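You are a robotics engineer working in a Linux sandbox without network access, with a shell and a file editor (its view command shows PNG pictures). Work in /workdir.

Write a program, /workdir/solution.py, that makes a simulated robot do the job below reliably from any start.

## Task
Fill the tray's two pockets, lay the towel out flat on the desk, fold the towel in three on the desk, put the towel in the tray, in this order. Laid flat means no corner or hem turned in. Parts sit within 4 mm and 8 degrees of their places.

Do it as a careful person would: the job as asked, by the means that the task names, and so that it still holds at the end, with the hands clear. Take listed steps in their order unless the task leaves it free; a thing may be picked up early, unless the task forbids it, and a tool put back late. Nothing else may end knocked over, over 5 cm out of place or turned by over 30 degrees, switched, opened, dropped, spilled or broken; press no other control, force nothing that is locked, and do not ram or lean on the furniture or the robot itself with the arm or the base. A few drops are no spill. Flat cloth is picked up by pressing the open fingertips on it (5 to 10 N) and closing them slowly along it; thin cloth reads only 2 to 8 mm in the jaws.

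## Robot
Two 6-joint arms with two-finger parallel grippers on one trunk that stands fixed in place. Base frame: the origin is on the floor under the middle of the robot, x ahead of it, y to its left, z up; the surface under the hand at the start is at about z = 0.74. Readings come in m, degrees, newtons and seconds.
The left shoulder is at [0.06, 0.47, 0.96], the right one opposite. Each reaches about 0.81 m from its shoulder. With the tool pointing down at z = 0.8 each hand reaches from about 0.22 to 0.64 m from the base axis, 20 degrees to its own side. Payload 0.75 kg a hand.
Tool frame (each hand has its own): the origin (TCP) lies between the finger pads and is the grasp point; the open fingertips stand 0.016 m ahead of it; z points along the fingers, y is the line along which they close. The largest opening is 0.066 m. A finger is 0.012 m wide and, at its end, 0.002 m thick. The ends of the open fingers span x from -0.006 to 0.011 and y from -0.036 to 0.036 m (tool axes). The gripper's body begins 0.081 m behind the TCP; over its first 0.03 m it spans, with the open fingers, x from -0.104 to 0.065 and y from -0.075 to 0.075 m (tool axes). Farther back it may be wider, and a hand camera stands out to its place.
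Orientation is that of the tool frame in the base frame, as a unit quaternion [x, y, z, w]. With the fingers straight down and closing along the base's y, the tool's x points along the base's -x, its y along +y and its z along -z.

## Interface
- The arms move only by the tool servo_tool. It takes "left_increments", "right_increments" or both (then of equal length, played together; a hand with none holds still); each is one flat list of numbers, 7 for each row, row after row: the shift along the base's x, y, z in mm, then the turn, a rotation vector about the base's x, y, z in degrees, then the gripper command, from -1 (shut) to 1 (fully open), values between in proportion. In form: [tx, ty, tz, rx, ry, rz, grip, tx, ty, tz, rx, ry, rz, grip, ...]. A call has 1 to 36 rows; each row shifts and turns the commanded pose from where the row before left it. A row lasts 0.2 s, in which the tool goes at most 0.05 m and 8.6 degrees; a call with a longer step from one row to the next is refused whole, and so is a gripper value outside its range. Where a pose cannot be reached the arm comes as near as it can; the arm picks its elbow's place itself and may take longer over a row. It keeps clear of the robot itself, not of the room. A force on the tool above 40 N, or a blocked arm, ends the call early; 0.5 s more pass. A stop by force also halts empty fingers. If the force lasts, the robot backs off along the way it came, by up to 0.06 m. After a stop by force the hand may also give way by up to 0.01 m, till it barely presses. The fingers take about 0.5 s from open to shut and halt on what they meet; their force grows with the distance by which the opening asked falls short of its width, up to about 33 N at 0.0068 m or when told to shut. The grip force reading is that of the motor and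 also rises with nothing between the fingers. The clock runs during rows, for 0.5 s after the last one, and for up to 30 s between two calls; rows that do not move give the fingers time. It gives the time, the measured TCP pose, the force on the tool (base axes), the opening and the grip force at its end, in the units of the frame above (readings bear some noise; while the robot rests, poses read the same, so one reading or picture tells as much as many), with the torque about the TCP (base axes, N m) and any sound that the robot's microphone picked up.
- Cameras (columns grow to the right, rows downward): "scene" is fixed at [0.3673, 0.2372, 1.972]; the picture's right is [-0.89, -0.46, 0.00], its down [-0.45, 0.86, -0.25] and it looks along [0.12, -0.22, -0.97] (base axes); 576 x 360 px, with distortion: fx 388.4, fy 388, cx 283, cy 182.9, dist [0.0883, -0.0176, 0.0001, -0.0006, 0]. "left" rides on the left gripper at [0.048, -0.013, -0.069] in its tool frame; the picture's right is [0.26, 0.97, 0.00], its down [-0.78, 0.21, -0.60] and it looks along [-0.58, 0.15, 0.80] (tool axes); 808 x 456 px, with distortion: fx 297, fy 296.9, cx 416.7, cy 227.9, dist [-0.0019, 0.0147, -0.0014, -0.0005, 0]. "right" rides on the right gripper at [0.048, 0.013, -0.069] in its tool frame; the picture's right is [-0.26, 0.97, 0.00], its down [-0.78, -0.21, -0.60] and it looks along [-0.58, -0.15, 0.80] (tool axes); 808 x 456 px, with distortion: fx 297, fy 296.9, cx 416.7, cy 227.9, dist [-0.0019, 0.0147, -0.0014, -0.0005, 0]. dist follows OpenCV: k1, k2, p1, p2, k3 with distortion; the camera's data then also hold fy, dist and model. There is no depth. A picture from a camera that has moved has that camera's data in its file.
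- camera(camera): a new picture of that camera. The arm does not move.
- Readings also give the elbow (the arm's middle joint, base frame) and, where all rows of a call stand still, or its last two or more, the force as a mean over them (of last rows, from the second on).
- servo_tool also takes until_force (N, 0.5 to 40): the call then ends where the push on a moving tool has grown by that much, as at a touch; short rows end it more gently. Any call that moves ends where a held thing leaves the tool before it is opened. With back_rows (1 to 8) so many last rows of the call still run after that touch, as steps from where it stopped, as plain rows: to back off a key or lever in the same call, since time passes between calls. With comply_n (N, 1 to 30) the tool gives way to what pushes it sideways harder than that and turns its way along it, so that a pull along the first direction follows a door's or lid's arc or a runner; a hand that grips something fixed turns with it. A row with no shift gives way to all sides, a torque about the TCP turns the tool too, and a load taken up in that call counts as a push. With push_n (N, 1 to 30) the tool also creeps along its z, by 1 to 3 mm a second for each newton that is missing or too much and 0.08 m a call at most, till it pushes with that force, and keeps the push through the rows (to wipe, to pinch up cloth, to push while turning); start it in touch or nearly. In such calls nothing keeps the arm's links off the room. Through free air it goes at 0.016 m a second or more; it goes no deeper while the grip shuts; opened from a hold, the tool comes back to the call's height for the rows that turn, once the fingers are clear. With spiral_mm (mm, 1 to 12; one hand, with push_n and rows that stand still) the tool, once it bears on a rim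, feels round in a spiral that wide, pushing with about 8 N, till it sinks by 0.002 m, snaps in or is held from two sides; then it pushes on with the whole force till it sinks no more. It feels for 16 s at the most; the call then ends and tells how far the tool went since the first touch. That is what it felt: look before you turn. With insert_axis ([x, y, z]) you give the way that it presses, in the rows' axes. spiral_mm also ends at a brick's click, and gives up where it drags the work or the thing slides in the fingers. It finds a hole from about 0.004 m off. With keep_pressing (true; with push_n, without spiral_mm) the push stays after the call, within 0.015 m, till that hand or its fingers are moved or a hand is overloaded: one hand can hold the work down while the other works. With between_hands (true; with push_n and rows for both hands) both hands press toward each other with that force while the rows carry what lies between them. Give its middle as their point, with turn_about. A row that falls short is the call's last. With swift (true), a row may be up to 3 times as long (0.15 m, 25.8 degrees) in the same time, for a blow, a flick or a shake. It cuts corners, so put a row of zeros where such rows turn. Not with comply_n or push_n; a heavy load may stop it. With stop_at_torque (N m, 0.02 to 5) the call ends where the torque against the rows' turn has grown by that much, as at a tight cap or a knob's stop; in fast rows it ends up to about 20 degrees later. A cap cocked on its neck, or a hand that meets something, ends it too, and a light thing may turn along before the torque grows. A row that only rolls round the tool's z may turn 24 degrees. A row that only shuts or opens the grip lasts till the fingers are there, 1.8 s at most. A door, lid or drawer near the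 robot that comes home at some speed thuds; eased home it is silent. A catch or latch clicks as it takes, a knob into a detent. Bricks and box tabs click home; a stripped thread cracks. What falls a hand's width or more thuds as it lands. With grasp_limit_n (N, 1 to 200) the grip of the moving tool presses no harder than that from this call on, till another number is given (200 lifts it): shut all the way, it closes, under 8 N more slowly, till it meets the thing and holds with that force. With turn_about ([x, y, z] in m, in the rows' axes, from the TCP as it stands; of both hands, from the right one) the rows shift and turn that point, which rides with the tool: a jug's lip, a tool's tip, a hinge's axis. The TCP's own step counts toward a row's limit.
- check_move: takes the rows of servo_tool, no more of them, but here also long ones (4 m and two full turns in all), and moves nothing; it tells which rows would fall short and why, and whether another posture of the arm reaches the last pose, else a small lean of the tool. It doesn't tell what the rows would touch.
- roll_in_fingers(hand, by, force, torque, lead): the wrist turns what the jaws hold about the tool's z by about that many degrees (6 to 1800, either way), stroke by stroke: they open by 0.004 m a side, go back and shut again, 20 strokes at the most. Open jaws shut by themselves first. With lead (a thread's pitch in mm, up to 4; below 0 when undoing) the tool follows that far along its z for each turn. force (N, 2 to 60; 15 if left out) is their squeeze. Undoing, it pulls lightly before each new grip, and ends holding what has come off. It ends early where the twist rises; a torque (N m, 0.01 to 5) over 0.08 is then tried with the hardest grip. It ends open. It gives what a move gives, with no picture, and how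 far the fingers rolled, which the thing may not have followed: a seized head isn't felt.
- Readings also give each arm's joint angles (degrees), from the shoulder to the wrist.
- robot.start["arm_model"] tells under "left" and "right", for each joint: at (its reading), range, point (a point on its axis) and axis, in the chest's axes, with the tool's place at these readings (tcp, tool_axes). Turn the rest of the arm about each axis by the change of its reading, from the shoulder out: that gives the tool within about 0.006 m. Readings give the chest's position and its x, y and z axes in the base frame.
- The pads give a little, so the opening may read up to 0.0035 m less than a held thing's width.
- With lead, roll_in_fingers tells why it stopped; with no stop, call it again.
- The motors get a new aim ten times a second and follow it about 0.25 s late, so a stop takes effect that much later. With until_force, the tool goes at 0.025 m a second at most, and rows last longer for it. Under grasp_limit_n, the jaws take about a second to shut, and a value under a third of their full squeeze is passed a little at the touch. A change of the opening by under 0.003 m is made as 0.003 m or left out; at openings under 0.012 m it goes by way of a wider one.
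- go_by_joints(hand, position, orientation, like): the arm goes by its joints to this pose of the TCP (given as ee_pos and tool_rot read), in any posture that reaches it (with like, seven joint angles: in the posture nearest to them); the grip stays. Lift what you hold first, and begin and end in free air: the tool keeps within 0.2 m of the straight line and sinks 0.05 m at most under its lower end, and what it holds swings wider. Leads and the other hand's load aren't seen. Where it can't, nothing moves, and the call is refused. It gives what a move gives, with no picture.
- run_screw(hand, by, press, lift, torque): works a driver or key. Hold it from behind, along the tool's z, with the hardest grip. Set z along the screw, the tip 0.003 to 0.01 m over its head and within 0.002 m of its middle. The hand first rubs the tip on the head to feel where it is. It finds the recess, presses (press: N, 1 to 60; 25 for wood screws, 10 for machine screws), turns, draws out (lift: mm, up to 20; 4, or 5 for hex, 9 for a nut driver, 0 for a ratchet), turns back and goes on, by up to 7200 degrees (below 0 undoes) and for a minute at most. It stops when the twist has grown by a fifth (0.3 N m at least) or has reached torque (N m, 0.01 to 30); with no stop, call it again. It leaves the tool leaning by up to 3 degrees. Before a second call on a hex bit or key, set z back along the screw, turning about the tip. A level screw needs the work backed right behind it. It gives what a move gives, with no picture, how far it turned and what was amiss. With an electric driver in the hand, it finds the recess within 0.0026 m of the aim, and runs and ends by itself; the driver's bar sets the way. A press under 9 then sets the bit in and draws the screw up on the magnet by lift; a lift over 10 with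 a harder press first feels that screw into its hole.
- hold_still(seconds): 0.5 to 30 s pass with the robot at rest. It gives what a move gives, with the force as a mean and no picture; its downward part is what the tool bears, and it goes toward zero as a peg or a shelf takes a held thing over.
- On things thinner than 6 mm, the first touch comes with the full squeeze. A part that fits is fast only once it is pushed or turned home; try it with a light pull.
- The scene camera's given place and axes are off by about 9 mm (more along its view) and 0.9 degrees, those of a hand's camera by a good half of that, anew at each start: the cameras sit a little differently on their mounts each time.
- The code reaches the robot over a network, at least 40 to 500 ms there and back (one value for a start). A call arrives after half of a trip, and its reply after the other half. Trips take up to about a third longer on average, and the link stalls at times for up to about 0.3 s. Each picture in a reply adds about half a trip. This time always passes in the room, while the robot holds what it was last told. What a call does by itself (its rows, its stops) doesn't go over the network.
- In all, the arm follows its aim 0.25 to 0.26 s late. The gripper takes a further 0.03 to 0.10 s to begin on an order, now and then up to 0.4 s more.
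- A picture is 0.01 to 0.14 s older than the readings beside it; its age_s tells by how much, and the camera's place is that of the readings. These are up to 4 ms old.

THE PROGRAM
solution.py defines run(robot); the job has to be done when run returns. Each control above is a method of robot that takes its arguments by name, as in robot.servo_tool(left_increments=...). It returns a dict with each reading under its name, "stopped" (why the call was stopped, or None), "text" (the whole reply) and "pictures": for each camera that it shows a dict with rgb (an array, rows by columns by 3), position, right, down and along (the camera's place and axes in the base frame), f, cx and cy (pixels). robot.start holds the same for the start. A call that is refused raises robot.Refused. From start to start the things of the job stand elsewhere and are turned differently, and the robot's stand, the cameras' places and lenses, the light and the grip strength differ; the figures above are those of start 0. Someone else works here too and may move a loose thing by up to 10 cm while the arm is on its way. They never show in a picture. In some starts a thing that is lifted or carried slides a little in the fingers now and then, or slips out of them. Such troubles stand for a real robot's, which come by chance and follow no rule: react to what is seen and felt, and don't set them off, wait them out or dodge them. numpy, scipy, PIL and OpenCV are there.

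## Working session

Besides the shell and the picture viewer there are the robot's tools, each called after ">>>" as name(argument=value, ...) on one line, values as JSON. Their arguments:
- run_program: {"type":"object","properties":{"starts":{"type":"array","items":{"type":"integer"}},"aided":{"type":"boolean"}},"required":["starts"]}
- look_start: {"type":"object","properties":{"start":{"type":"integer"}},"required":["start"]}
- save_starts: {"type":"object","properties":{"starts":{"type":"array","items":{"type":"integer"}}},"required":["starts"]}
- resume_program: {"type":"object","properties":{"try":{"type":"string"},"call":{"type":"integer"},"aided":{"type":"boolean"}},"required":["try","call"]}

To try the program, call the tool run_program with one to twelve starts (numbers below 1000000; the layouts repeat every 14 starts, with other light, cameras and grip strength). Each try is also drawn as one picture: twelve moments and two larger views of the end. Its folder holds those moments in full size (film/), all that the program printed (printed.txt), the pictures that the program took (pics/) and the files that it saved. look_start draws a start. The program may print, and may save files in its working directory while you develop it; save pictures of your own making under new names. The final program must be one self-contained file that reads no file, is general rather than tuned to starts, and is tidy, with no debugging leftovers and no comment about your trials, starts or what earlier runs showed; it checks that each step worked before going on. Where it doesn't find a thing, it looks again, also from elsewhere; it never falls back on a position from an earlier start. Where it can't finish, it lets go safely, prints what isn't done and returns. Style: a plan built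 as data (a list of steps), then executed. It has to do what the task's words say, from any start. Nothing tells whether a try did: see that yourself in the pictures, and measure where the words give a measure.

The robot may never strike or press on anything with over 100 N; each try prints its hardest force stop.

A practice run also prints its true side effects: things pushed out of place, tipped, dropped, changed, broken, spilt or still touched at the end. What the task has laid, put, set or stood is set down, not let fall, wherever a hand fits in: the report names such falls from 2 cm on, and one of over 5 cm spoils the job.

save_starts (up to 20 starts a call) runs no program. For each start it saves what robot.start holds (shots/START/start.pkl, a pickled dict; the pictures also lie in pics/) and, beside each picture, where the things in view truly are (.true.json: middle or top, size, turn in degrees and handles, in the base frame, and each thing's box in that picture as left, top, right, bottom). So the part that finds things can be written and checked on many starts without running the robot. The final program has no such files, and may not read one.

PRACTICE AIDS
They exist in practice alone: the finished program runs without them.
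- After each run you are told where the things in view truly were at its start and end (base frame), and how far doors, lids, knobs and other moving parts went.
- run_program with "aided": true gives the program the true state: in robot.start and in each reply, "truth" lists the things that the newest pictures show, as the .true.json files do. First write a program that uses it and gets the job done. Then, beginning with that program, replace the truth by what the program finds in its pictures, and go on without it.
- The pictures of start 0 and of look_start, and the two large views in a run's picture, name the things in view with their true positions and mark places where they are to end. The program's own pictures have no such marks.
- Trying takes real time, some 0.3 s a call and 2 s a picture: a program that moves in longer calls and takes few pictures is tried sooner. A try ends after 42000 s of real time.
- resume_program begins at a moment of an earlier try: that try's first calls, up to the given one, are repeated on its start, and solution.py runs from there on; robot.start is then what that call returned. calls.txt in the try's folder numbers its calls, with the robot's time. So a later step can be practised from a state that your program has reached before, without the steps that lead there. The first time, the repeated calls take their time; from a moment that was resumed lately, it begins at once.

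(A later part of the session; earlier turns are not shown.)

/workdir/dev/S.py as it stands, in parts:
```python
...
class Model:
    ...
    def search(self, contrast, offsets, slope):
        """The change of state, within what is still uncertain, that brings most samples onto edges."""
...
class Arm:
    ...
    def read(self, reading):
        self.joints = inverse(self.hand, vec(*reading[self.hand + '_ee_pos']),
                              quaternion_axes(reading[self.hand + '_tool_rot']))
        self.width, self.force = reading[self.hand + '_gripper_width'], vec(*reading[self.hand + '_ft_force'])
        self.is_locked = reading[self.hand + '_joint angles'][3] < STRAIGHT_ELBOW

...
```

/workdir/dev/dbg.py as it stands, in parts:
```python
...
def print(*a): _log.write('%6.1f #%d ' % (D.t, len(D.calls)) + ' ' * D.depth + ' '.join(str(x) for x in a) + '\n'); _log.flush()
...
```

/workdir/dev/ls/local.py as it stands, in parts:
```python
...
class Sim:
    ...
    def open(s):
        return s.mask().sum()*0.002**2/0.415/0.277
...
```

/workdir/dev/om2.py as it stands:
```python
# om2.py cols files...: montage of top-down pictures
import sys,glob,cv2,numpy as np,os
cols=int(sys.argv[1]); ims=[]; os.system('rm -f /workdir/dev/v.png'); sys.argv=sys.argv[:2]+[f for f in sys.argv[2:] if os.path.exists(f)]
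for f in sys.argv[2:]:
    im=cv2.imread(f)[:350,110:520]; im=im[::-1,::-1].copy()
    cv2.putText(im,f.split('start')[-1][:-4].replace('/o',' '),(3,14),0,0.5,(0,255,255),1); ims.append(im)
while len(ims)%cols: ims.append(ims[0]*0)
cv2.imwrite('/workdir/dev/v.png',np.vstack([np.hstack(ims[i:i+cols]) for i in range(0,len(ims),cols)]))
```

>>> run_program(starts=[101,102,103,104,105,106,107,108,109,110,111,112], aided=true)

```text
start 101: the program ran to its end; ended at 786 s after 363 calls; force stops 0; side effects: none; picture: runs/020_start101/film.png
truly, at the start (base frame, m): bath salts jar middle [0.403, 0.402, 0.773], turned -59.0 degrees; wrapped soap middle [0.3, 0.389, 0.765], turned -1.0 degrees; towel middle [0.549, 0.274, 0.759], its own corners [[0.556, 0.348, 0.743], [0.448, 0.266, 0.743], [0.645, 0.129, 0.743], [0.597, 0.386, 0.757]], 33% lying open; desk top [0.499, 0.01, 0.74], turned -90.0 degrees; tray top [0.478, -0.335, 0.745], turned -90.0 degrees; gift tray middle [0.445, -0.335, 0.757], turned -90.0 degrees
truly, at the end (base frame, m): wrapped soap middle [0.283, -0.374, 0.77], turned -90.0 degrees; towel middle [0.632, -0.064, 0.761], its own corners [[0.653, 0.089, 0.743], [0.673, -0.003, 0.743], [0.492, -0.097, 0.743], [0.579, 0.023, 0.744]], 24% lying open; desk top [0.499, 0.01, 0.74], turned -90.0 degrees; tray top [0.478, -0.335, 0.745], turned -90.0 degrees; gift tray middle [0.445, -0.335, 0.757], turned -90.0 degrees

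start 102: the program ran to its end; ended at 694 s after 364 calls; force stops 0; side effects: none; picture: runs/020_start102/film.png
truly, at the start (base frame, m): bath salts jar middle [0.334, 0.278, 0.773], turned 91.0 degrees; wrapped soap middle [0.284, 0.439, 0.765], turned 98.0 degrees; towel middle [0.552, 0.306, 0.76], its own corners [[0.52, 0.36, 0.743], [0.475, 0.242, 0.743], [0.687, 0.297, 0.743], [0.484, 0.371, 0.745]], 27% lying open; desk top [0.499, 0.01, 0.74], turned -90.0 degrees; tray top [0.478, -0.335, 0.745], turned -90.0 degrees; gift tray middle [0.445, -0.335, 0.757], turned -90.0 degrees
truly, at the end (base frame, m): bath salts jar middle [0.285, -0.286, 0.778], turned 61.0 degrees; wrapped soap middle [0.285, -0.373, 0.77], turned 90.0 degrees; towel middle [0.561, -0.016, 0.75], its own corners [[0.779, 0.067, 0.744], [0.726, -0.088, 0.743], [0.346, -0.11, 0.743], [0.466, -0.091, 0.743]], 50% lying open; desk top [0.499, 0.01, 0.74], turned -90.0 degrees; tray top [0.478, -0.335, 0.745], turned -90.0 degrees; gift tray middle [0.445, -0.335, 0.757], turned -90.0 degrees

start 103: the program ran to its end; ended at 340 s after 182 calls; force stops 0; side effects: none; picture: runs/020_start103/film.png
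truly, at the start (base frame, m): bath salts jar middle [0.365, 0.287, 0.773], turned -162.0 degrees; wrapped soap middle [0.285, 0.41, 0.765], turned 167.0 degrees; towel middle [0.555, 0.273, 0.758], its own corners [[0.51, 0.347, 0.743], [0.471, 0.211, 0.743], [0.709, 0.23, 0.743], [0.507, 0.385, 0.756]], 32% lying open; desk top [0.499, 0.01, 0.74], turned -90.0 degrees; tray top [0.478, -0.335, 0.745], turned -90.0 degrees; gift tray middle [0.445, -0.335, 0.757], turned -90.0 degrees
truly, at the end (base frame, m): bath salts jar middle [0.284, -0.287, 0.778], turned 156.0 degrees; wrapped soap middle [0.284, -0.374, 0.77], turned 90.0 degrees; towel middle [0.492, -0.338, 0.754], its own corners [[0.624, -0.28, 0.76], [0.351, -0.289, 0.759], [0.357, -0.419, 0.748], [0.624, -0.411, 0.771]], 37% lying open; desk top [0.499, 0.01, 0.74], turned -90.0 degrees; tray top [0.478, -0.335, 0.745], turned -90.0 degrees; gift tray middle [0.445, -0.335, 0.757], turned -90.0 degrees

start 104: the program ran to its end; ended at 901 s after 474 calls; force stops 0; side effects: gt towel is still touched; picture: runs/020_start104/film.png
truly, at the start (base frame, m): bath salts jar middle [0.374, 0.338, 0.773], turned -149.0 degrees; wrapped soap middle [0.351, 0.402, 0.765], turned 5.0 degrees; towel middle [0.549, 0.338, 0.759], its own corners [[0.559, 0.406, 0.743], [0.448, 0.333, 0.743], [0.635, 0.191, 0.743], [0.592, 0.44, 0.753]], 32% lying open; desk top [0.499, 0.01, 0.74], turned -90.0 degrees; tray top [0.478, -0.335, 0.745], turned -90.0 degrees; gift tray middle [0.445, -0.335, 0.757], turned -90.0 degrees
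truly, at the end (base frame, m): bath salts jar middle [0.285, -0.287, 0.778], turned -175.0 degrees; wrapped soap middle [0.283, -0.374, 0.77], turned -90.0 degrees; towel middle [0.28, -0.158, 1.116], its own corners [[0.279, -0.151, 1.042], [0.256, -0.117, 1.211], [0.254, -0.137, 1.006], [0.276, -0.148, 0.898]], 12% lying open; desk top [0.499, 0.01, 0.74], turned -90.0 degrees; tray top [0.478, -0.335, 0.745], turned -90.0 degrees; gift tray middle [0.445, -0.335, 0.757], turned -90.0 degrees

start 105: the program ran to its end; ended at 392 s after 193 calls; force stops 0; side effects: none; picture: runs/020_start105/film.png
truly, at the start (base frame, m): bath salts jar middle [0.226, 0.287, 0.773], turned -133.0 degrees; wrapped soap middle [0.308, 0.324, 0.765], turned -34.0 degrees; towel middle [0.487, 0.305, 0.76], its own corners [[0.51, 0.372, 0.743], [0.387, 0.316, 0.743], [0.574, 0.177, 0.743], [0.484, 0.396, 0.76]], 29% lying open; desk top [0.449, 0.01, 0.74], turned -90.0 degrees; tray top [0.428, -0.335, 0.745], turned -90.0 degrees; gift tray middle [0.395, -0.335, 0.757], turned -90.0 degrees
truly, at the end (base frame, m): bath salts jar middle [0.234, -0.288, 0.778], turned 174.0 degrees; wrapped soap middle [0.233, -0.373, 0.77], turned -90.0 degrees; towel middle [0.442, -0.329, 0.754], its own corners [[0.571, -0.265, 0.759], [0.303, -0.284, 0.757], [0.299, -0.41, 0.76], [0.575, -0.399, 0.761]], 38% lying open; desk top [0.449, 0.01, 0.74], turned -90.0 degrees; tray top [0.428, -0.335, 0.745], turned -90.0 degrees; gift tray middle [0.395, -0.335, 0.757], turned -90.0 degrees

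start 106: the program ran to its end; ended at 388 s after 208 calls; force stops 0; side effects: none; picture: runs/020_start106/film.png
truly, at the start (base frame, m): bath salts jar middle [0.268, 0.32, 0.773], turned 138.0 degrees; wrapped soap middle [0.344, 0.433, 0.765], turned 58.0 degrees; towel middle [0.458, 0.356, 0.758], its own corners [[0.379, 0.374, 0.743], [0.361, 0.32, 0.744], [0.596, 0.259, 0.743], [0.465, 0.484, 0.743]], 33% lying open; desk top [0.449, 0.01, 0.74], turned -90.0 degrees; tray top [0.428, -0.335, 0.745], turned -90.0 degrees; gift tray middle [0.395, -0.335, 0.757], turned -90.0 degrees
truly, at the end (base frame, m): bath salts jar middle [0.234, -0.287, 0.778], turned 88.0 degrees; wrapped soap middle [0.233, -0.372, 0.77], turned -91.0 degrees; towel middle [0.452, -0.327, 0.756], its own corners [[0.582, -0.388, 0.756], [0.313, -0.394, 0.761], [0.323, -0.254, 0.758], [0.583, -0.295, 0.774]], 35% lying open; desk top [0.449, 0.01, 0.74], turned -90.0 degrees; tray top [0.427, -0.335, 0.745], turned -90.0 degrees; gift tray middle [0.394, -0.335, 0.757], turned -90.0 degrees

start 107: the program ran to its end; ended at 493 s after 253 calls; force stops 0; side effects: none; picture: runs/020_start107/film.png
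truly, at the start (base frame, m): bath salts jar middle [0.301, 0.316, 0.773], turned -104.0 degrees; wrapped soap middle [0.394, 0.422, 0.765], turned 32.0 degrees; towel middle [0.533, 0.283, 0.76], its own corners [[0.529, 0.35, 0.743], [0.438, 0.253, 0.743], [0.641, 0.15, 0.743], [0.583, 0.395, 0.754]], 30% lying open; desk top [0.499, 0.01, 0.74], turned -90.0 degrees; tray top [0.478, -0.335, 0.745], turned -90.0 degrees; gift tray middle [0.445, -0.335, 0.757], turned -90.0 degrees
truly, at the end (base frame, m): bath salts jar middle [0.285, -0.287, 0.778], turned -145.0 degrees; wrapped soap middle [0.283, -0.372, 0.77], turned -90.0 degrees; towel middle [0.479, -0.328, 0.755], its own corners [[0.353, -0.255, 0.754], [0.615, -0.276, 0.759], [0.605, -0.406, 0.771], [0.329, -0.391, 0.759]], 36% lying open; desk top [0.499, 0.01, 0.74], turned -90.0 degrees; tray top [0.478, -0.335, 0.745], turned -90.0 degrees; gift tray middle [0.445, -0.335, 0.757], turned -90.0 degrees

start 108: the program ran to its end; ended at 353 s after 191 calls; force stops 0; side effects: none; picture: runs/020_start108/film.png
truly, at the start (base frame, m): bath salts jar middle [0.319, 0.305, 0.773], turned -172.0 degrees; wrapped soap middle [0.308, 0.41, 0.765], turned 52.0 degrees; towel middle [0.553, 0.315, 0.76], its own corners [[0.515, 0.391, 0.743], [0.467, 0.262, 0.743], [0.699, 0.278, 0.744], [0.489, 0.382, 0.757]], 29% lying open; desk top [0.499, 0.01, 0.74], turned -90.0 degrees; tray top [0.478, -0.335, 0.745], turned -90.0 degrees; gift tray middle [0.445, -0.335, 0.757], turned -90.0 degrees
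truly, at the end (base frame, m): bath salts jar middle [0.284, -0.287, 0.778], turned 151.0 degrees; wrapped soap middle [0.283, -0.373, 0.77], turned -90.0 degrees; towel middle [0.481, -0.326, 0.754], its own corners [[0.622, -0.284, 0.758], [0.35, -0.255, 0.757], [0.332, -0.39, 0.755], [0.608, -0.406, 0.771]], 36% lying open; desk top [0.499, 0.01, 0.74], turned -90.0 degrees; tray top [0.478, -0.335, 0.745], turned -90.0 degrees; gift tray middle [0.445, -0.335, 0.757], turned -90.0 degrees

start 109: the program ran to its end; ended at 423 s after 222 calls; force stops 0; side effects: none; picture: runs/020_start109/film.png
truly, at the start (base frame, m): bath salts jar middle [0.365, 0.293, 0.773], turned -128.0 degrees; wrapped soap middle [0.313, 0.433, 0.765], turned -126.0 degrees; towel middle [0.551, 0.338, 0.759], its own corners [[0.571, 0.421, 0.743], [0.452, 0.333, 0.743], [0.64, 0.188, 0.743], [0.602, 0.444, 0.758]], 34% lying open; desk top [0.499, 0.01, 0.74], turned -90.0 degrees; tray top [0.478, -0.335, 0.745], turned -90.0 degrees; gift tray middle [0.445, -0.335, 0.757], turned -90.0 degrees
truly, at the end (base frame, m): bath salts jar middle [0.285, -0.286, 0.778], turned -169.0 degrees; wrapped soap middle [0.283, -0.373, 0.77], turned 90.0 degrees; towel middle [0.492, -0.329, 0.755], its own corners [[0.617, -0.407, 0.771], [0.348, -0.392, 0.767], [0.359, -0.263, 0.754], [0.631, -0.283, 0.754]], 36% lying open; desk top [0.499, 0.01, 0.74], turned -90.0 degrees; tray top [0.478, -0.335, 0.745], turned -90.0 degrees; gift tray middle [0.445, -0.335, 0.757], turned -90.0 degrees

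start 110: the program ran to its end; ended at 358 s after 200 calls; force stops 0; side effects: none; picture: runs/020_start110/film.png
truly, at the start (base frame, m): bath salts jar middle [0.39, 0.45, 0.773], turned 153.0 degrees; wrapped soap middle [0.309, 0.41, 0.765], turned 48.0 degrees; towel middle [0.478, 0.272, 0.758], its own corners [[0.472, 0.342, 0.743], [0.384, 0.241, 0.743], [0.595, 0.148, 0.743], [0.504, 0.384, 0.76]], 32% lying open; desk top [0.499, 0.01, 0.74], turned -90.0 degrees; tray top [0.478, -0.335, 0.745], turned -90.0 degrees; gift tray middle [0.445, -0.335, 0.757], turned -90.0 degrees
truly, at the end (base frame, m): bath salts jar middle [0.283, -0.287, 0.778], turned 86.0 degrees; wrapped soap middle [0.282, -0.374, 0.77], turned -90.0 degrees; towel middle [0.485, -0.332, 0.755], its own corners [[0.609, -0.28, 0.758], [0.353, -0.273, 0.758], [0.339, -0.399, 0.757], [0.613, -0.407, 0.775]], 37% lying open; desk top [0.499, 0.01, 0.74], turned -90.0 degrees; tray top [0.478, -0.335, 0.745], turned -90.0 degrees; gift tray middle [0.445, -0.335, 0.757], turned -90.0 degrees

start 111: the program ran to its end; ended at 902 s after 430 calls; force stops 0; side effects: none; picture: runs/020_start111/film.png
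truly, at the start (base frame, m): bath salts jar middle [0.398, 0.288, 0.773], turned 5.0 degrees; wrapped soap middle [0.344, 0.398, 0.765], turned 31.0 degrees; towel middle [0.648, 0.272, 0.759], its own corners [[0.644, 0.341, 0.743], [0.547, 0.254, 0.743], [0.753, 0.139, 0.743], [0.678, 0.385, 0.743]], 33% lying open; desk top [0.549, -0.04, 0.74], turned -90.0 degrees; tray top [0.528, -0.385, 0.745], turned -90.0 degrees; gift tray middle [0.495, -0.385, 0.757], turned -90.0 degrees
truly, at the end (base frame, m): wrapped soap middle [0.335, -0.423, 0.77], turned -89.0 degrees; towel middle [0.572, 0.009, 0.75], its own corners [[0.676, -0.119, 0.748], [0.672, 0.113, 0.761], [0.418, 0.166, 0.744], [0.375, -0.107, 0.743]], 70% lying open; desk top [0.549, -0.04, 0.74], turned -90.0 degrees; tray top [0.528, -0.385, 0.745], turned -90.0 degrees; gift tray middle [0.495, -0.385, 0.757], turned -90.0 degrees

start 112: the program ran to its end; ended at 882 s after 386 calls; force stops 0; side effects: none; picture: runs/020_start112/film.png
truly, at the start (base frame, m): bath salts jar middle [0.303, 0.163, 0.773], turned 178.0 degrees; wrapped soap middle [0.385, 0.344, 0.765], turned -104.0 degrees; towel middle [0.63, 0.278, 0.761], its own corners [[0.619, 0.344, 0.743], [0.543, 0.234, 0.743], [0.751, 0.171, 0.743], [0.646, 0.396, 0.76]], 29% lying open; desk top [0.549, -0.04, 0.74], turned -90.0 degrees; tray top [0.528, -0.385, 0.745], turned -90.0 degrees; gift tray middle [0.495, -0.385, 0.757], turned -90.0 degrees
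truly, at the end (base frame, m): bath salts jar middle [0.334, -0.337, 0.778], turned 159.0 degrees; wrapped soap middle [0.333, -0.424, 0.77], turned -90.0 degrees; towel middle [0.543, 0.01, 0.75], its own corners [[0.37, -0.012, 0.756], [0.347, -0.087, 0.744], [0.668, -0.099, 0.745], [0.764, 0.052, 0.75]], 52% lying open; desk top [0.549, -0.04, 0.74], turned -90.0 degrees; tray top [0.528, -0.385, 0.745], turned -90.0 degrees; gift tray middle [0.495, -0.385, 0.757], turned -90.0 degrees
```

```bash
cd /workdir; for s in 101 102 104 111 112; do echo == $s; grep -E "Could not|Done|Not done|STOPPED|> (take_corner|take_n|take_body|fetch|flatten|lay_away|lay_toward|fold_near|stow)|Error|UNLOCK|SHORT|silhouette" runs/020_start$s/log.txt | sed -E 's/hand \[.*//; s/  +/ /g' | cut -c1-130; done
```

```text
== 101
 164.6 #96 > take_corner 
 203.7 #109 < silhouette left = arr L 0.440 w 4.2 
 223.5 #119 > take_neighbour 
 257.8 #133 > lay_away 0.193
 269.6 #136 > flatten 
 272.0 #140 Could not lay the towel flat: the towel offers no hold where one is needed.
 275.9 #142 > take_corner 
 307.5 #155 < silhouette left = arr L 0.452 w 3.6 
 326.1 #164 > take_neighbour 
 353.9 #178 > lay_away 0.190
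 365.7 #181 > flatten 
 368.1 #185 Could not lay the towel flat: the towel offers no hold where one is needed.
 371.9 #187 > take_corner 
 406.7 #200 < silhouette left = arr L 0.474 w 3.6 
 425.7 #209 > take_neighbour 
 457.2 #222 > lay_away 0.170
 468.9 #225 > flatten 
 471.3 #229 Could not lay the towel flat: the towel offers no hold where one is needed.
 475.1 #231 > take_corner 
 505.5 #244 < silhouette left = arr L 0.456 w 4.2 
 523.7 #253 > take_neighbour 
 550.9 #266 > lay_away 0.176
 562.4 #269 > flatten 
 564.8 #273 Could not lay the towel flat: the towel does not lie flat.
 568.5 #275 > take_corner 
 597.7 #288 < silhouette left = arr L 0.466 w 4.5 
 625.8 #297 > take_neighbour 
 660.5 #311 > lay_away 0.191
 672.0 #314 > flatten 
 674.4 #318 Could not lay the towel flat: the towel offers no hold where one is needed.
 678.3 #320 > take_corner 
 717.2 #333 < silhouette left = arr L 0.446 w 4.2 
 740.9 #342 > take_neighbour 
 766.5 #354 > lay_away 0.192
 779.2 #357 > flatten 
 781.6 #361 Could not lay the towel flat: the towel does not lie flat.
 785.4 #363 Not done: take a corner of the towel; take the opposite corner; take a neighbouring corner; spread the towel; lay the 
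== 102
 148.1 #96 > take_corner 
 175.4 #109 < silhouette left = arr L 0.426 w 3.6 
 192.7 #118 > take_neighbour 
 218.4 #131 > lay_away 0.176
 230.0 #134 > flatten 
 232.5 #138 Could not lay the towel flat: the towel offers no hold where one is needed.
 235.4 #140 > take_corner 
 268.2 #153 < silhouette left = arr L 0.444 w 5.9 
 285.3 #162 > take_neighbour 
 311.0 #175 > lay_away 0.173
 322.0 #178 > flatten 
 324.5 #182 Could not lay the towel flat: the towel offers no hold where one is needed.
 327.3 #184 > take_corner 
 356.6 #197 < silhouette left = arr L 0.426 w 4.6 
 374.1 #206 > take_neighbour 
 398.6 #219 > lay_away 0.158
 409.6 #222 > flatten 
 412.1 #226 Could not lay the towel flat: the towel does not lie flat.
 415.1 #228 > take_corner 
 448.9 #241 < silhouette left = arr L 0.458 w 4.3 
 465.7 #250 > take_neighbour 
 493.1 #263 > lay_away 0.168
 504.2 #266 > flatten 
 506.7 #270 Could not lay the towel flat: the towel does not lie flat.
 509.5 #272 > take_corner 
 539.7 #285 < silhouette left = arr L 0.412 w 4.0 
 558.1 #295 > take_neighbour 
 587.8 #308 > lay_away 0.158
 602.0 #314 > flatten 
 604.2 #318 Could not lay the towel flat: the towel does not lie flat.
 607.1 #320 > take_corner 
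 635.5 #333 < silhouette left = arr L 0.468 w 3.3 
 652.0 #342 > take_neighbour 
 678.0 #355 > lay_away 0.179
 689.2 #358 > flatten 
 691.6 #362 Could not lay the towel flat: the towel does not lie flat.
 694.4 #364 Not done: take a corner of the towel; take the opposite corner; take a neighbouring corner; spread the towel; lay the 
== 104
 133.1 #87 > take_corner 
 168.3 #100 < silhouette left = arr L 0.452 w 4.2 
 185.1 #109 > take_neighbour 
 210.9 #122 > lay_away 0.192
 223.7 #125 > flatten 
 231.2 #136 Could not lay the towel flat: the towel offers no hold where one is needed.
 234.0 #138 > take_corner 
 263.6 #151 < silhouette left = arr L 0.458 w 3.5 
 285.7 #161 > take_neighbour 
 310.1 #174 > lay_away 0.164
 322.2 #178 > flatten 
 324.4 #182 Could not lay the towel flat: the towel does not lie flat.
 327.1 #184 > take_corner 
 356.2 #198 < silhouette left = arr L 0.464 w 4.5 
 373.3 #207 > take_neighbour 
 398.6 #220 > lay_away 0.186
 409.6 #223 > flatten 
 411.8 #227 Could not lay the towel flat: the towel does not lie flat.
 414.2 #229 > take_corner 
 442.4 #242 < silhouette left = arr L 0.450 w 3.8 
 460.1 #252 > take_neighbour 
 483.8 #265 > lay_away 0.172
 494.9 #268 > flatten 
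 497.1 #272 Could not lay the towel flat: the towel does not lie flat.
 499.7 #274 > take_corner 
 527.9 #287 < silhouette left = arr L 0.462 w 3.8 
 545.3 #297 > take_neighbour 
 575.4 #311 > lay_away 0.142
 587.9 #315 > flatten 
 590.1 #319 Could not lay the towel flat: the towel offers no hold where one is needed.
 592.6 #321 > take_corner 
 626.6 #334 < silhouette left = arr L 0.472 w 4.8 
 649.8 #344 > take_neighbour 
 673.4 #357 > lay_away 0.186
 684.4 #360 > flatten 
 695.2 #369 > lay_away 0.185
 715.5 #381 > lay_toward 0.238 0.325
 729.7 #388 > fold_near_third 
 765.6 #413 > stow 
 788.8 #425 < silhouette right = arr L 0.250 w 9.6 
 788.8 #425 Could not lay the towel into the tray: the towel does not hang folded from the hand.
 821.0 #439 Could not see that the towel is folded in three: the folds are askew.
 823.6 #441 > take_corner 
 853.6 #454 < silhouette left = arr L 0.072 w 10.6 
 853.6 #454 Could not take a corner of the towel: the towel hangs too short for that.
 871.5 #462 > take_corner 
 rig.hang = min(SHEET.xs[silhouette(rig, 'left').any(1)].max(initial=TOWEL_WIDTH), FULL_HANG)
 File "solution.py", line 1635, in silhouette
 if D.t > D.limit: raise RuntimeError('time limit')
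RuntimeError: time limit
== 111
 152.7 #92 > take_corner 
 180.9 #104 < silhouette left = arr L 0.308 w 11.5 
 180.9 #104 Could not take a corner of the towel: the towel hangs too short for that.
 198.8 #112 > take_corner 
 232.8 #125 < silhouette left = arr L 0.384 w 7.1 
 232.8 #125 Could not take a corner of the towel: the towel hangs too short for that.
 251.0 #133 > take_corner 
 291.3 #146 < silhouette left = arr L 0.392 w 4.3 
 291.3 #146 Could not take a corner of the towel: the towel hangs too short for that.
 309.0 #154 > take_corner 
 316.6 #159 > take_body left [0.625 0.242]
 362.1 #177 < silhouette left = arr L 0.308 w 4.3 
 362.1 #177 Could not take a corner of the towel: the towel hangs too short for that.
 380.3 #185 > take_corner 
 414.6 #199 < silhouette left = arr L 0.362 w 4.3 
 414.6 #199 Could not take a corner of the towel: the towel hangs too short for that.
 432.5 #207 > take_corner 
 464.8 #220 < silhouette left = arr L 0.434 w 4.3 
 482.7 #229 > take_neighbour 
 511.0 #243 > lay_away 0.193
 522.2 #246 > flatten 
 524.5 #250 Could not lay the towel flat: the towel offers no hold where one is needed.
 527.8 #252 > take_corner 
 558.1 #265 < silhouette left = arr L 0.468 w 4.0 
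 576.5 #274 > take_neighbour 
 601.7 #287 > lay_away 0.168
 612.8 #290 > flatten 
 626.1 #300 > lay_away 0.202
 647.5 #312 > lay_toward 0.235 0.325
 662.3 #319 > fold_near_third 
 705.4 #344 > stow 
 731.1 #357 < silhouette right = arr L 0.280 w 9.9 
 752.8 #364 Could not lay the towel into the tray: the towel does not lie neatly within the tray.
 759.3 #370 Could not see that the towel is folded in three: the folds are askew.
 762.1 #372 > take_corner 
 772.1 #377 > fetch 
 775.8 #378 > take_body right [ 0.516 -0.386]
 840.2 #404 < silhouette left = arr L 0.436 w 4.7 
 862.5 #413 > take_neighbour 
 887.9 #426 > lay_away 0.187
 899.2 #429 > flatten 
 if D.t > D.limit: raise RuntimeError('time limit')
RuntimeError: time limit
== 112
 165.3 #88 > take_corner 
 197.5 #101 < silhouette left = arr L 0.366 w 11.3 
 197.5 #101 Could not take a corner of the towel: the towel hangs too short for that.
 217.7 #109 > take_corner 
 254.2 #122 < silhouette left = arr L 0.488 w 4.6 
 276.1 #132 > take_neighbour 
 306.2 #145 > lay_away 0.196
 318.1 #148 > flatten 
 320.6 #152 Could not lay the towel flat: the towel offers no hold where one is needed.
 325.2 #154 > take_corner 
 359.1 #167 < silhouette left = arr L 0.486 w 4.1 
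 377.5 #176 STOPPED stopped in row 3 (right hand): the held thing left the tool; the commanded pose is now the measured one
 396.1 #186 > take_neighbour 
 426.7 #199 > lay_away 0.172
 438.2 #202 > flatten 
 440.7 #206 Could not lay the towel flat: the towel offers no hold where one is needed.
 445.2 #208 > take_corner 
 483.2 #221 < silhouette left = arr L 0.452 w 3.5 
 509.5 #231 > take_neighbour 
 539.7 #244 > lay_away 0.172
 551.2 #247 > flatten 
 553.8 #251 Could not lay the towel flat: the towel offers no hold where one is needed.
 558.3 #253 > take_corner 
 592.4 #266 < silhouette left = arr L 0.474 w 4.3 
 612.9 #275 > take_neighbour 
 642.2 #288 > lay_away 0.168
 653.9 #291 > flatten 
 656.4 #295 Could not lay the towel flat: the towel offers no hold where one is needed.
 661.2 #297 > take_corner 
 698.8 #310 < silhouette left = arr L 0.480 w 5.9 
 718.2 #319 > take_neighbour 
 753.7 #332 > lay_away 0.180
 765.6 #335 > flatten 
 768.2 #339 Could not lay the towel flat: the towel offers no hold where one is needed.
 772.8 #341 > take_corner 
 806.1 #354 < silhouette left = arr L 0.496 w 3.8 
 828.1 #364 > take_neighbour 
 863.1 #377 > lay_away 0.176
 875.0 #380 > flatten 
 877.5 #384 Could not lay the towel flat: the towel offers no hold where one is needed.
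 882.1 #386 Not done: take a corner of the towel; take the opposite corner; take a neighbouring corner; spread the towel; lay the 
```

```bash
cd /workdir && ls runs/020_start101/o*.png | xargs -n1 basename | tr '\n' ' '; f=""; for s in 101 102 104; do f="$f $(ls runs/020_start$s/o*take_neighbour.png | awk 'NR%2==0' | head -3 | tr '\n' ' ')"; f="$f $(ls runs/020_start$s/o*flatten.png | head -3| tr '\n' ' ')"; done; python3 dev/om2.py 6 $f && python3 -c "
import cv2; im=cv2.imread('/workdir/dev/v.png'); cv2.imwrite('/workdir/dev/v.png',cv2.resize(im,None,fx=0.8,fy=0.8,interpolation=cv2.INTER_AREA))"; sed -n '/#119 > take_neigh/,/#142 > take_corner/p' runs/020_start101/log.txt | cut -c1-330
```

```text
o100_take_corner.png o103_take_corner.png o113_take_tail.png o115_take_tail.png o127_take_neighbour.png o129_take_neighbour.png o140_flatten.png o146_take_corner.png o149_take_corner.png o159_take_tail.png o161_take_tail.png o172_take_neighbour.png o174_take_neighbour.png o185_flatten.png o191_take_corner.png o194_take_corner.png o204_take_tail.png o206_take_tail.png o217_take_neighbour.png o219_take_neighbour.png o229_flatten.png o235_take_corner.png o238_take_corner.png o248_take_tail.png o250_take_tail.png o261_take_neighbour.png o263_take_neighbour.png o273_flatten.png o279_take_corner.png o282_take_corner.png o292_take_tail.png o294_take_tail.png o305_take_neighbour.png o307_take_neighbour.png o318_flatten.png o324_take_corner.png o327_take_corner.png o337_take_tail.png o339_take_tail.png o350_take_neighbour.png o352_take_neighbour.png o361_flatten.png  223.5 #119 > take_neighbour 
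 228.5 #121  held at {'left': ([0.246, 0.122, 1.166], 0.0042), 'right': ([0.25, -0.231, 1.166], 0.0039)} TOWEL open 0.25 top 1.179 [[0.257, -0.251, 1.172], [0.305, -0.142, 0.937], [0.265, 0.162, 1.148], [0.239, 0.007, 0.971]]
 237.7 #127  outline ['right', 'scene'] area 0.49 c [ 0.514 -0.049] L [ 61. 262.] W [426. 394.] stray 79 guess 2 flat False corners (616,178 a174 b1) (379,-137 a84 b7) (677,180 a52 b11) (619,-242 a44 b12)
 237.7 #127      TOWEL open 0.42 top 0.829 [[0.62, -0.228, 0.748], [0.382, -0.119, 0.749], [0.583, 0.154, 0.779], [0.403, 0.014, 0.743]]
 242.2 #129  outline ['right', 'scene', 'right'] area 0.52 c [ 0.521 -0.045] L [ 60. 264.] W [427. 396.] stray 76 guess 2 flat False corners (617,178 a173 b1) (377,-136 a86 b9) (677,179 a48 b15) (618,-243 a45 b9)
 242.2 #129      TOWEL open 0.42 top 0.829 [[0.62, -0.228, 0.748], [0.382, -0.119, 0.749], [0.583, 0.154, 0.779], [0.403, 0.014, 0.743]]
 248.2 #132  pressed right [ 0.428  0.     0.753 -9.327 11.841 -1.945] deeper 4.0 miss [1.9 0.8 7.7] F [0.2, 1.1, 9.8]
 257.8 #133  shut True right w 4.2 span 0.193
 257.8 #133 > spread 
 257.8 #133  > lay_away  0.193
 263.5 #134   < stretch  = 0.177 asked 0.193 F [ 5.6 -8.3  6.1] [-2.9 -6.6 -8. ] w 4.2 3.9 [0.0s]
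 269.6 #136 > flatten 
 272.0 #140  outline ['left', 'right', 'scene'] area 0.67 c [0.515 0.009] L [349. 359.] W [227. 174.] stray 29 guess 2 flat False corners (340,88 a113 b5) (325,-86 a89 b2) (689,113 a68 b22) (682,-114 a69 b11)
 272.0 #140      TOWEL open 0.64 top 0.789 [[0.334, -0.079, 0.746], [0.447, 0.13, 0.749], [0.667, 0.133, 0.753], [0.681, -0.111, 0.751]]
 272.0 #140 Could not lay the towel flat: the towel offers no hold where one is needed.
 272.0 #140 > free_hands 
 275.9 #142 > take_corner 
```

View /workdir/dev/v.png

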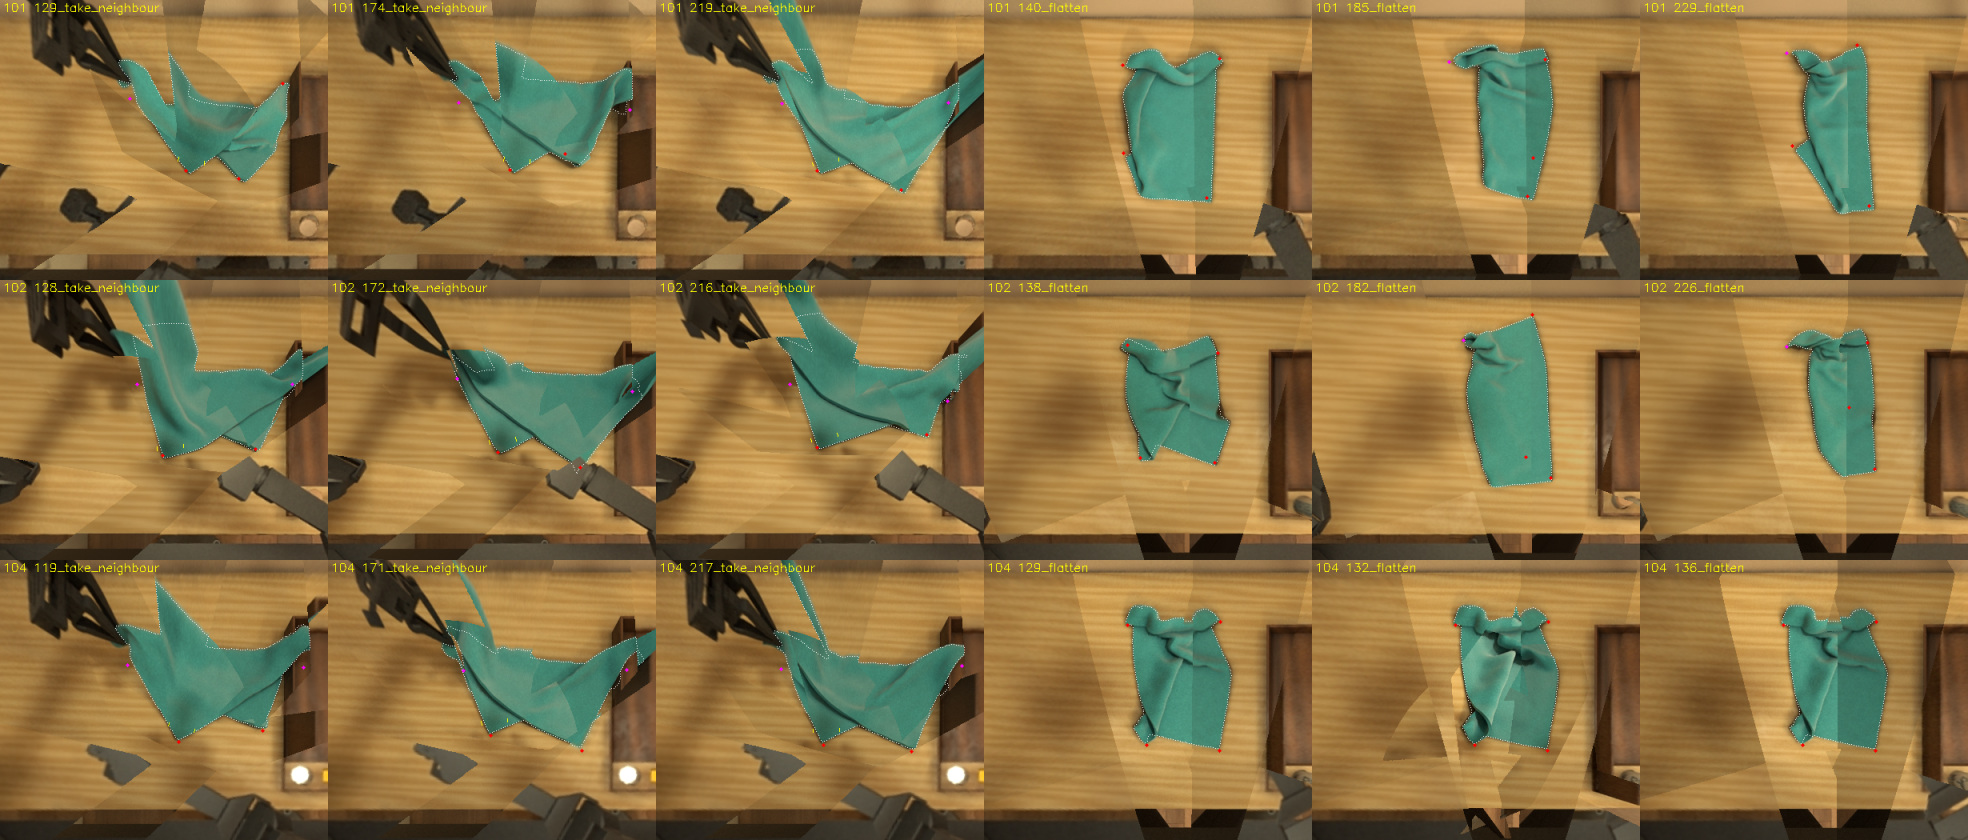

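```bash
cd /workdir && for d in runs/019_start* runs/020_start*; do echo -n "${d#runs/}: "; python3 - $d <<'EOF'
import sys,re
L=open(sys.argv[1]+'/log.txt').read().split('\n')
out=[]
for i,l in enumerate(L):
    if '> spread' in l:
        s0=L[i+1].split()[-1]
        for m in L[i:i+12]:
            k=re.search(r'stretch  = ([\d.]+) asked ([\d.]+) F \[(.*?)\] \[(.*?)\]',m)
            if k: st='%s>%s/%s Fy %.0f %.0f'%(s0[2:],k[1][2:],k[2][2:],float(k[3].split()[1]),float(k[4].split()[1]))
            k=re.search(r'area ([\d.]+).* W \[ *(\d+)\. +(\d+)',m)
            if k: out.append(st+' a%s W%s'%(k[1],k[3])); break
print(' | '.join(out))
EOF
done
```

```text
019_start81: 191>171/191 Fy -9 9 a0.76 W277
019_start82: 207>187/207 Fy -6 8 a0.85 W274
019_start83: 203>180/203 Fy 4 10 a0.57 W271
019_start84: 156>159/170 Fy -10 9 a0.76 W278
019_start85: 203>184/203 Fy -8 10 a0.89 W272
019_start87: 161>206/217 Fy -9 8 a0.62 W270
019_start88: 207>191/207 Fy -8 10 a0.85 W275
019_start89: 204>186/204 Fy -4 5 a0.83 W277
019_start93: 195>175/195 Fy -7 2 a0.82 W276
019_start94: 191>177/191 Fy -4 8 a0.79 W277
019_start97: 
019_start98: 
020_start101: 193>177/193 Fy -8 -7 a0.67 W174 | 190>170/190 Fy -8 11 a0.55 W120 | 170>157/170 Fy -5 0 a0.52 W88 | 176>161/176 Fy -4 -3 a0.48 W102 | 191>171/191 Fy -8 0 a0.52 W117 | 192>177/192 Fy -10 9 a0.24 W240
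020_start102: 176>160/176 Fy 2 5 a0.55 W188 | 173>160/173 Fy 6 -6 a0.64 W150 | 158>146/158 Fy -2 -1 a0.46 W86 | 168>152/168 Fy 3 -1 a0.50 W134 | 158>188/200 Fy -10 11 a0.44 W28 | 179>163/179 Fy 5 2 a0.49 W129
020_start103: 194>171/194 Fy -6 8 a0.75 W272
020_start104: 192>174/192 Fy -9 9 a0.62 W191 | 164>166/178 Fy -10 10 a0.50 W95 | 186>163/186 Fy -9 8 a0.47 W58 | 172>157/172 Fy -7 6 a0.42 W57 | 142>141/159 Fy -2 11 a0.51 W128 | 186>161/186 Fy -11 8 a0.61 W231
020_start105: 196>175/196 Fy -9 3 a0.81 W275
020_start106: 197>179/197 Fy -8 10 a0.74 W276
020_start107: 159>169/187 Fy -9 8 a0.46 W104 | 187>168/187 Fy -4 9 a0.62 W255
020_start108: 188>168/188 Fy -6 8 a0.73 W276
020_start109: 190>168/190 Fy -8 8 a0.77 W208
020_start110: 188>172/188 Fy -10 8 a0.73 W274
020_start111: 193>175/193 Fy -10 -2 a0.63 W156 | 168>149/168 Fy -1 7 a0.55 W260
020_start112: 196>174/196 Fy -2 10 a0.53 W149 | 172>155/172 Fy 3 9 a0.50 W125 | 172>156/172 Fy 1 0 a0.58 W135 | 168>151/168 Fy -3 3 a0.52 W91 | 180>158/180 Fy -6 9 a0.57 W134 | 176>155/176 Fy -2 7 a0.53 W104
```

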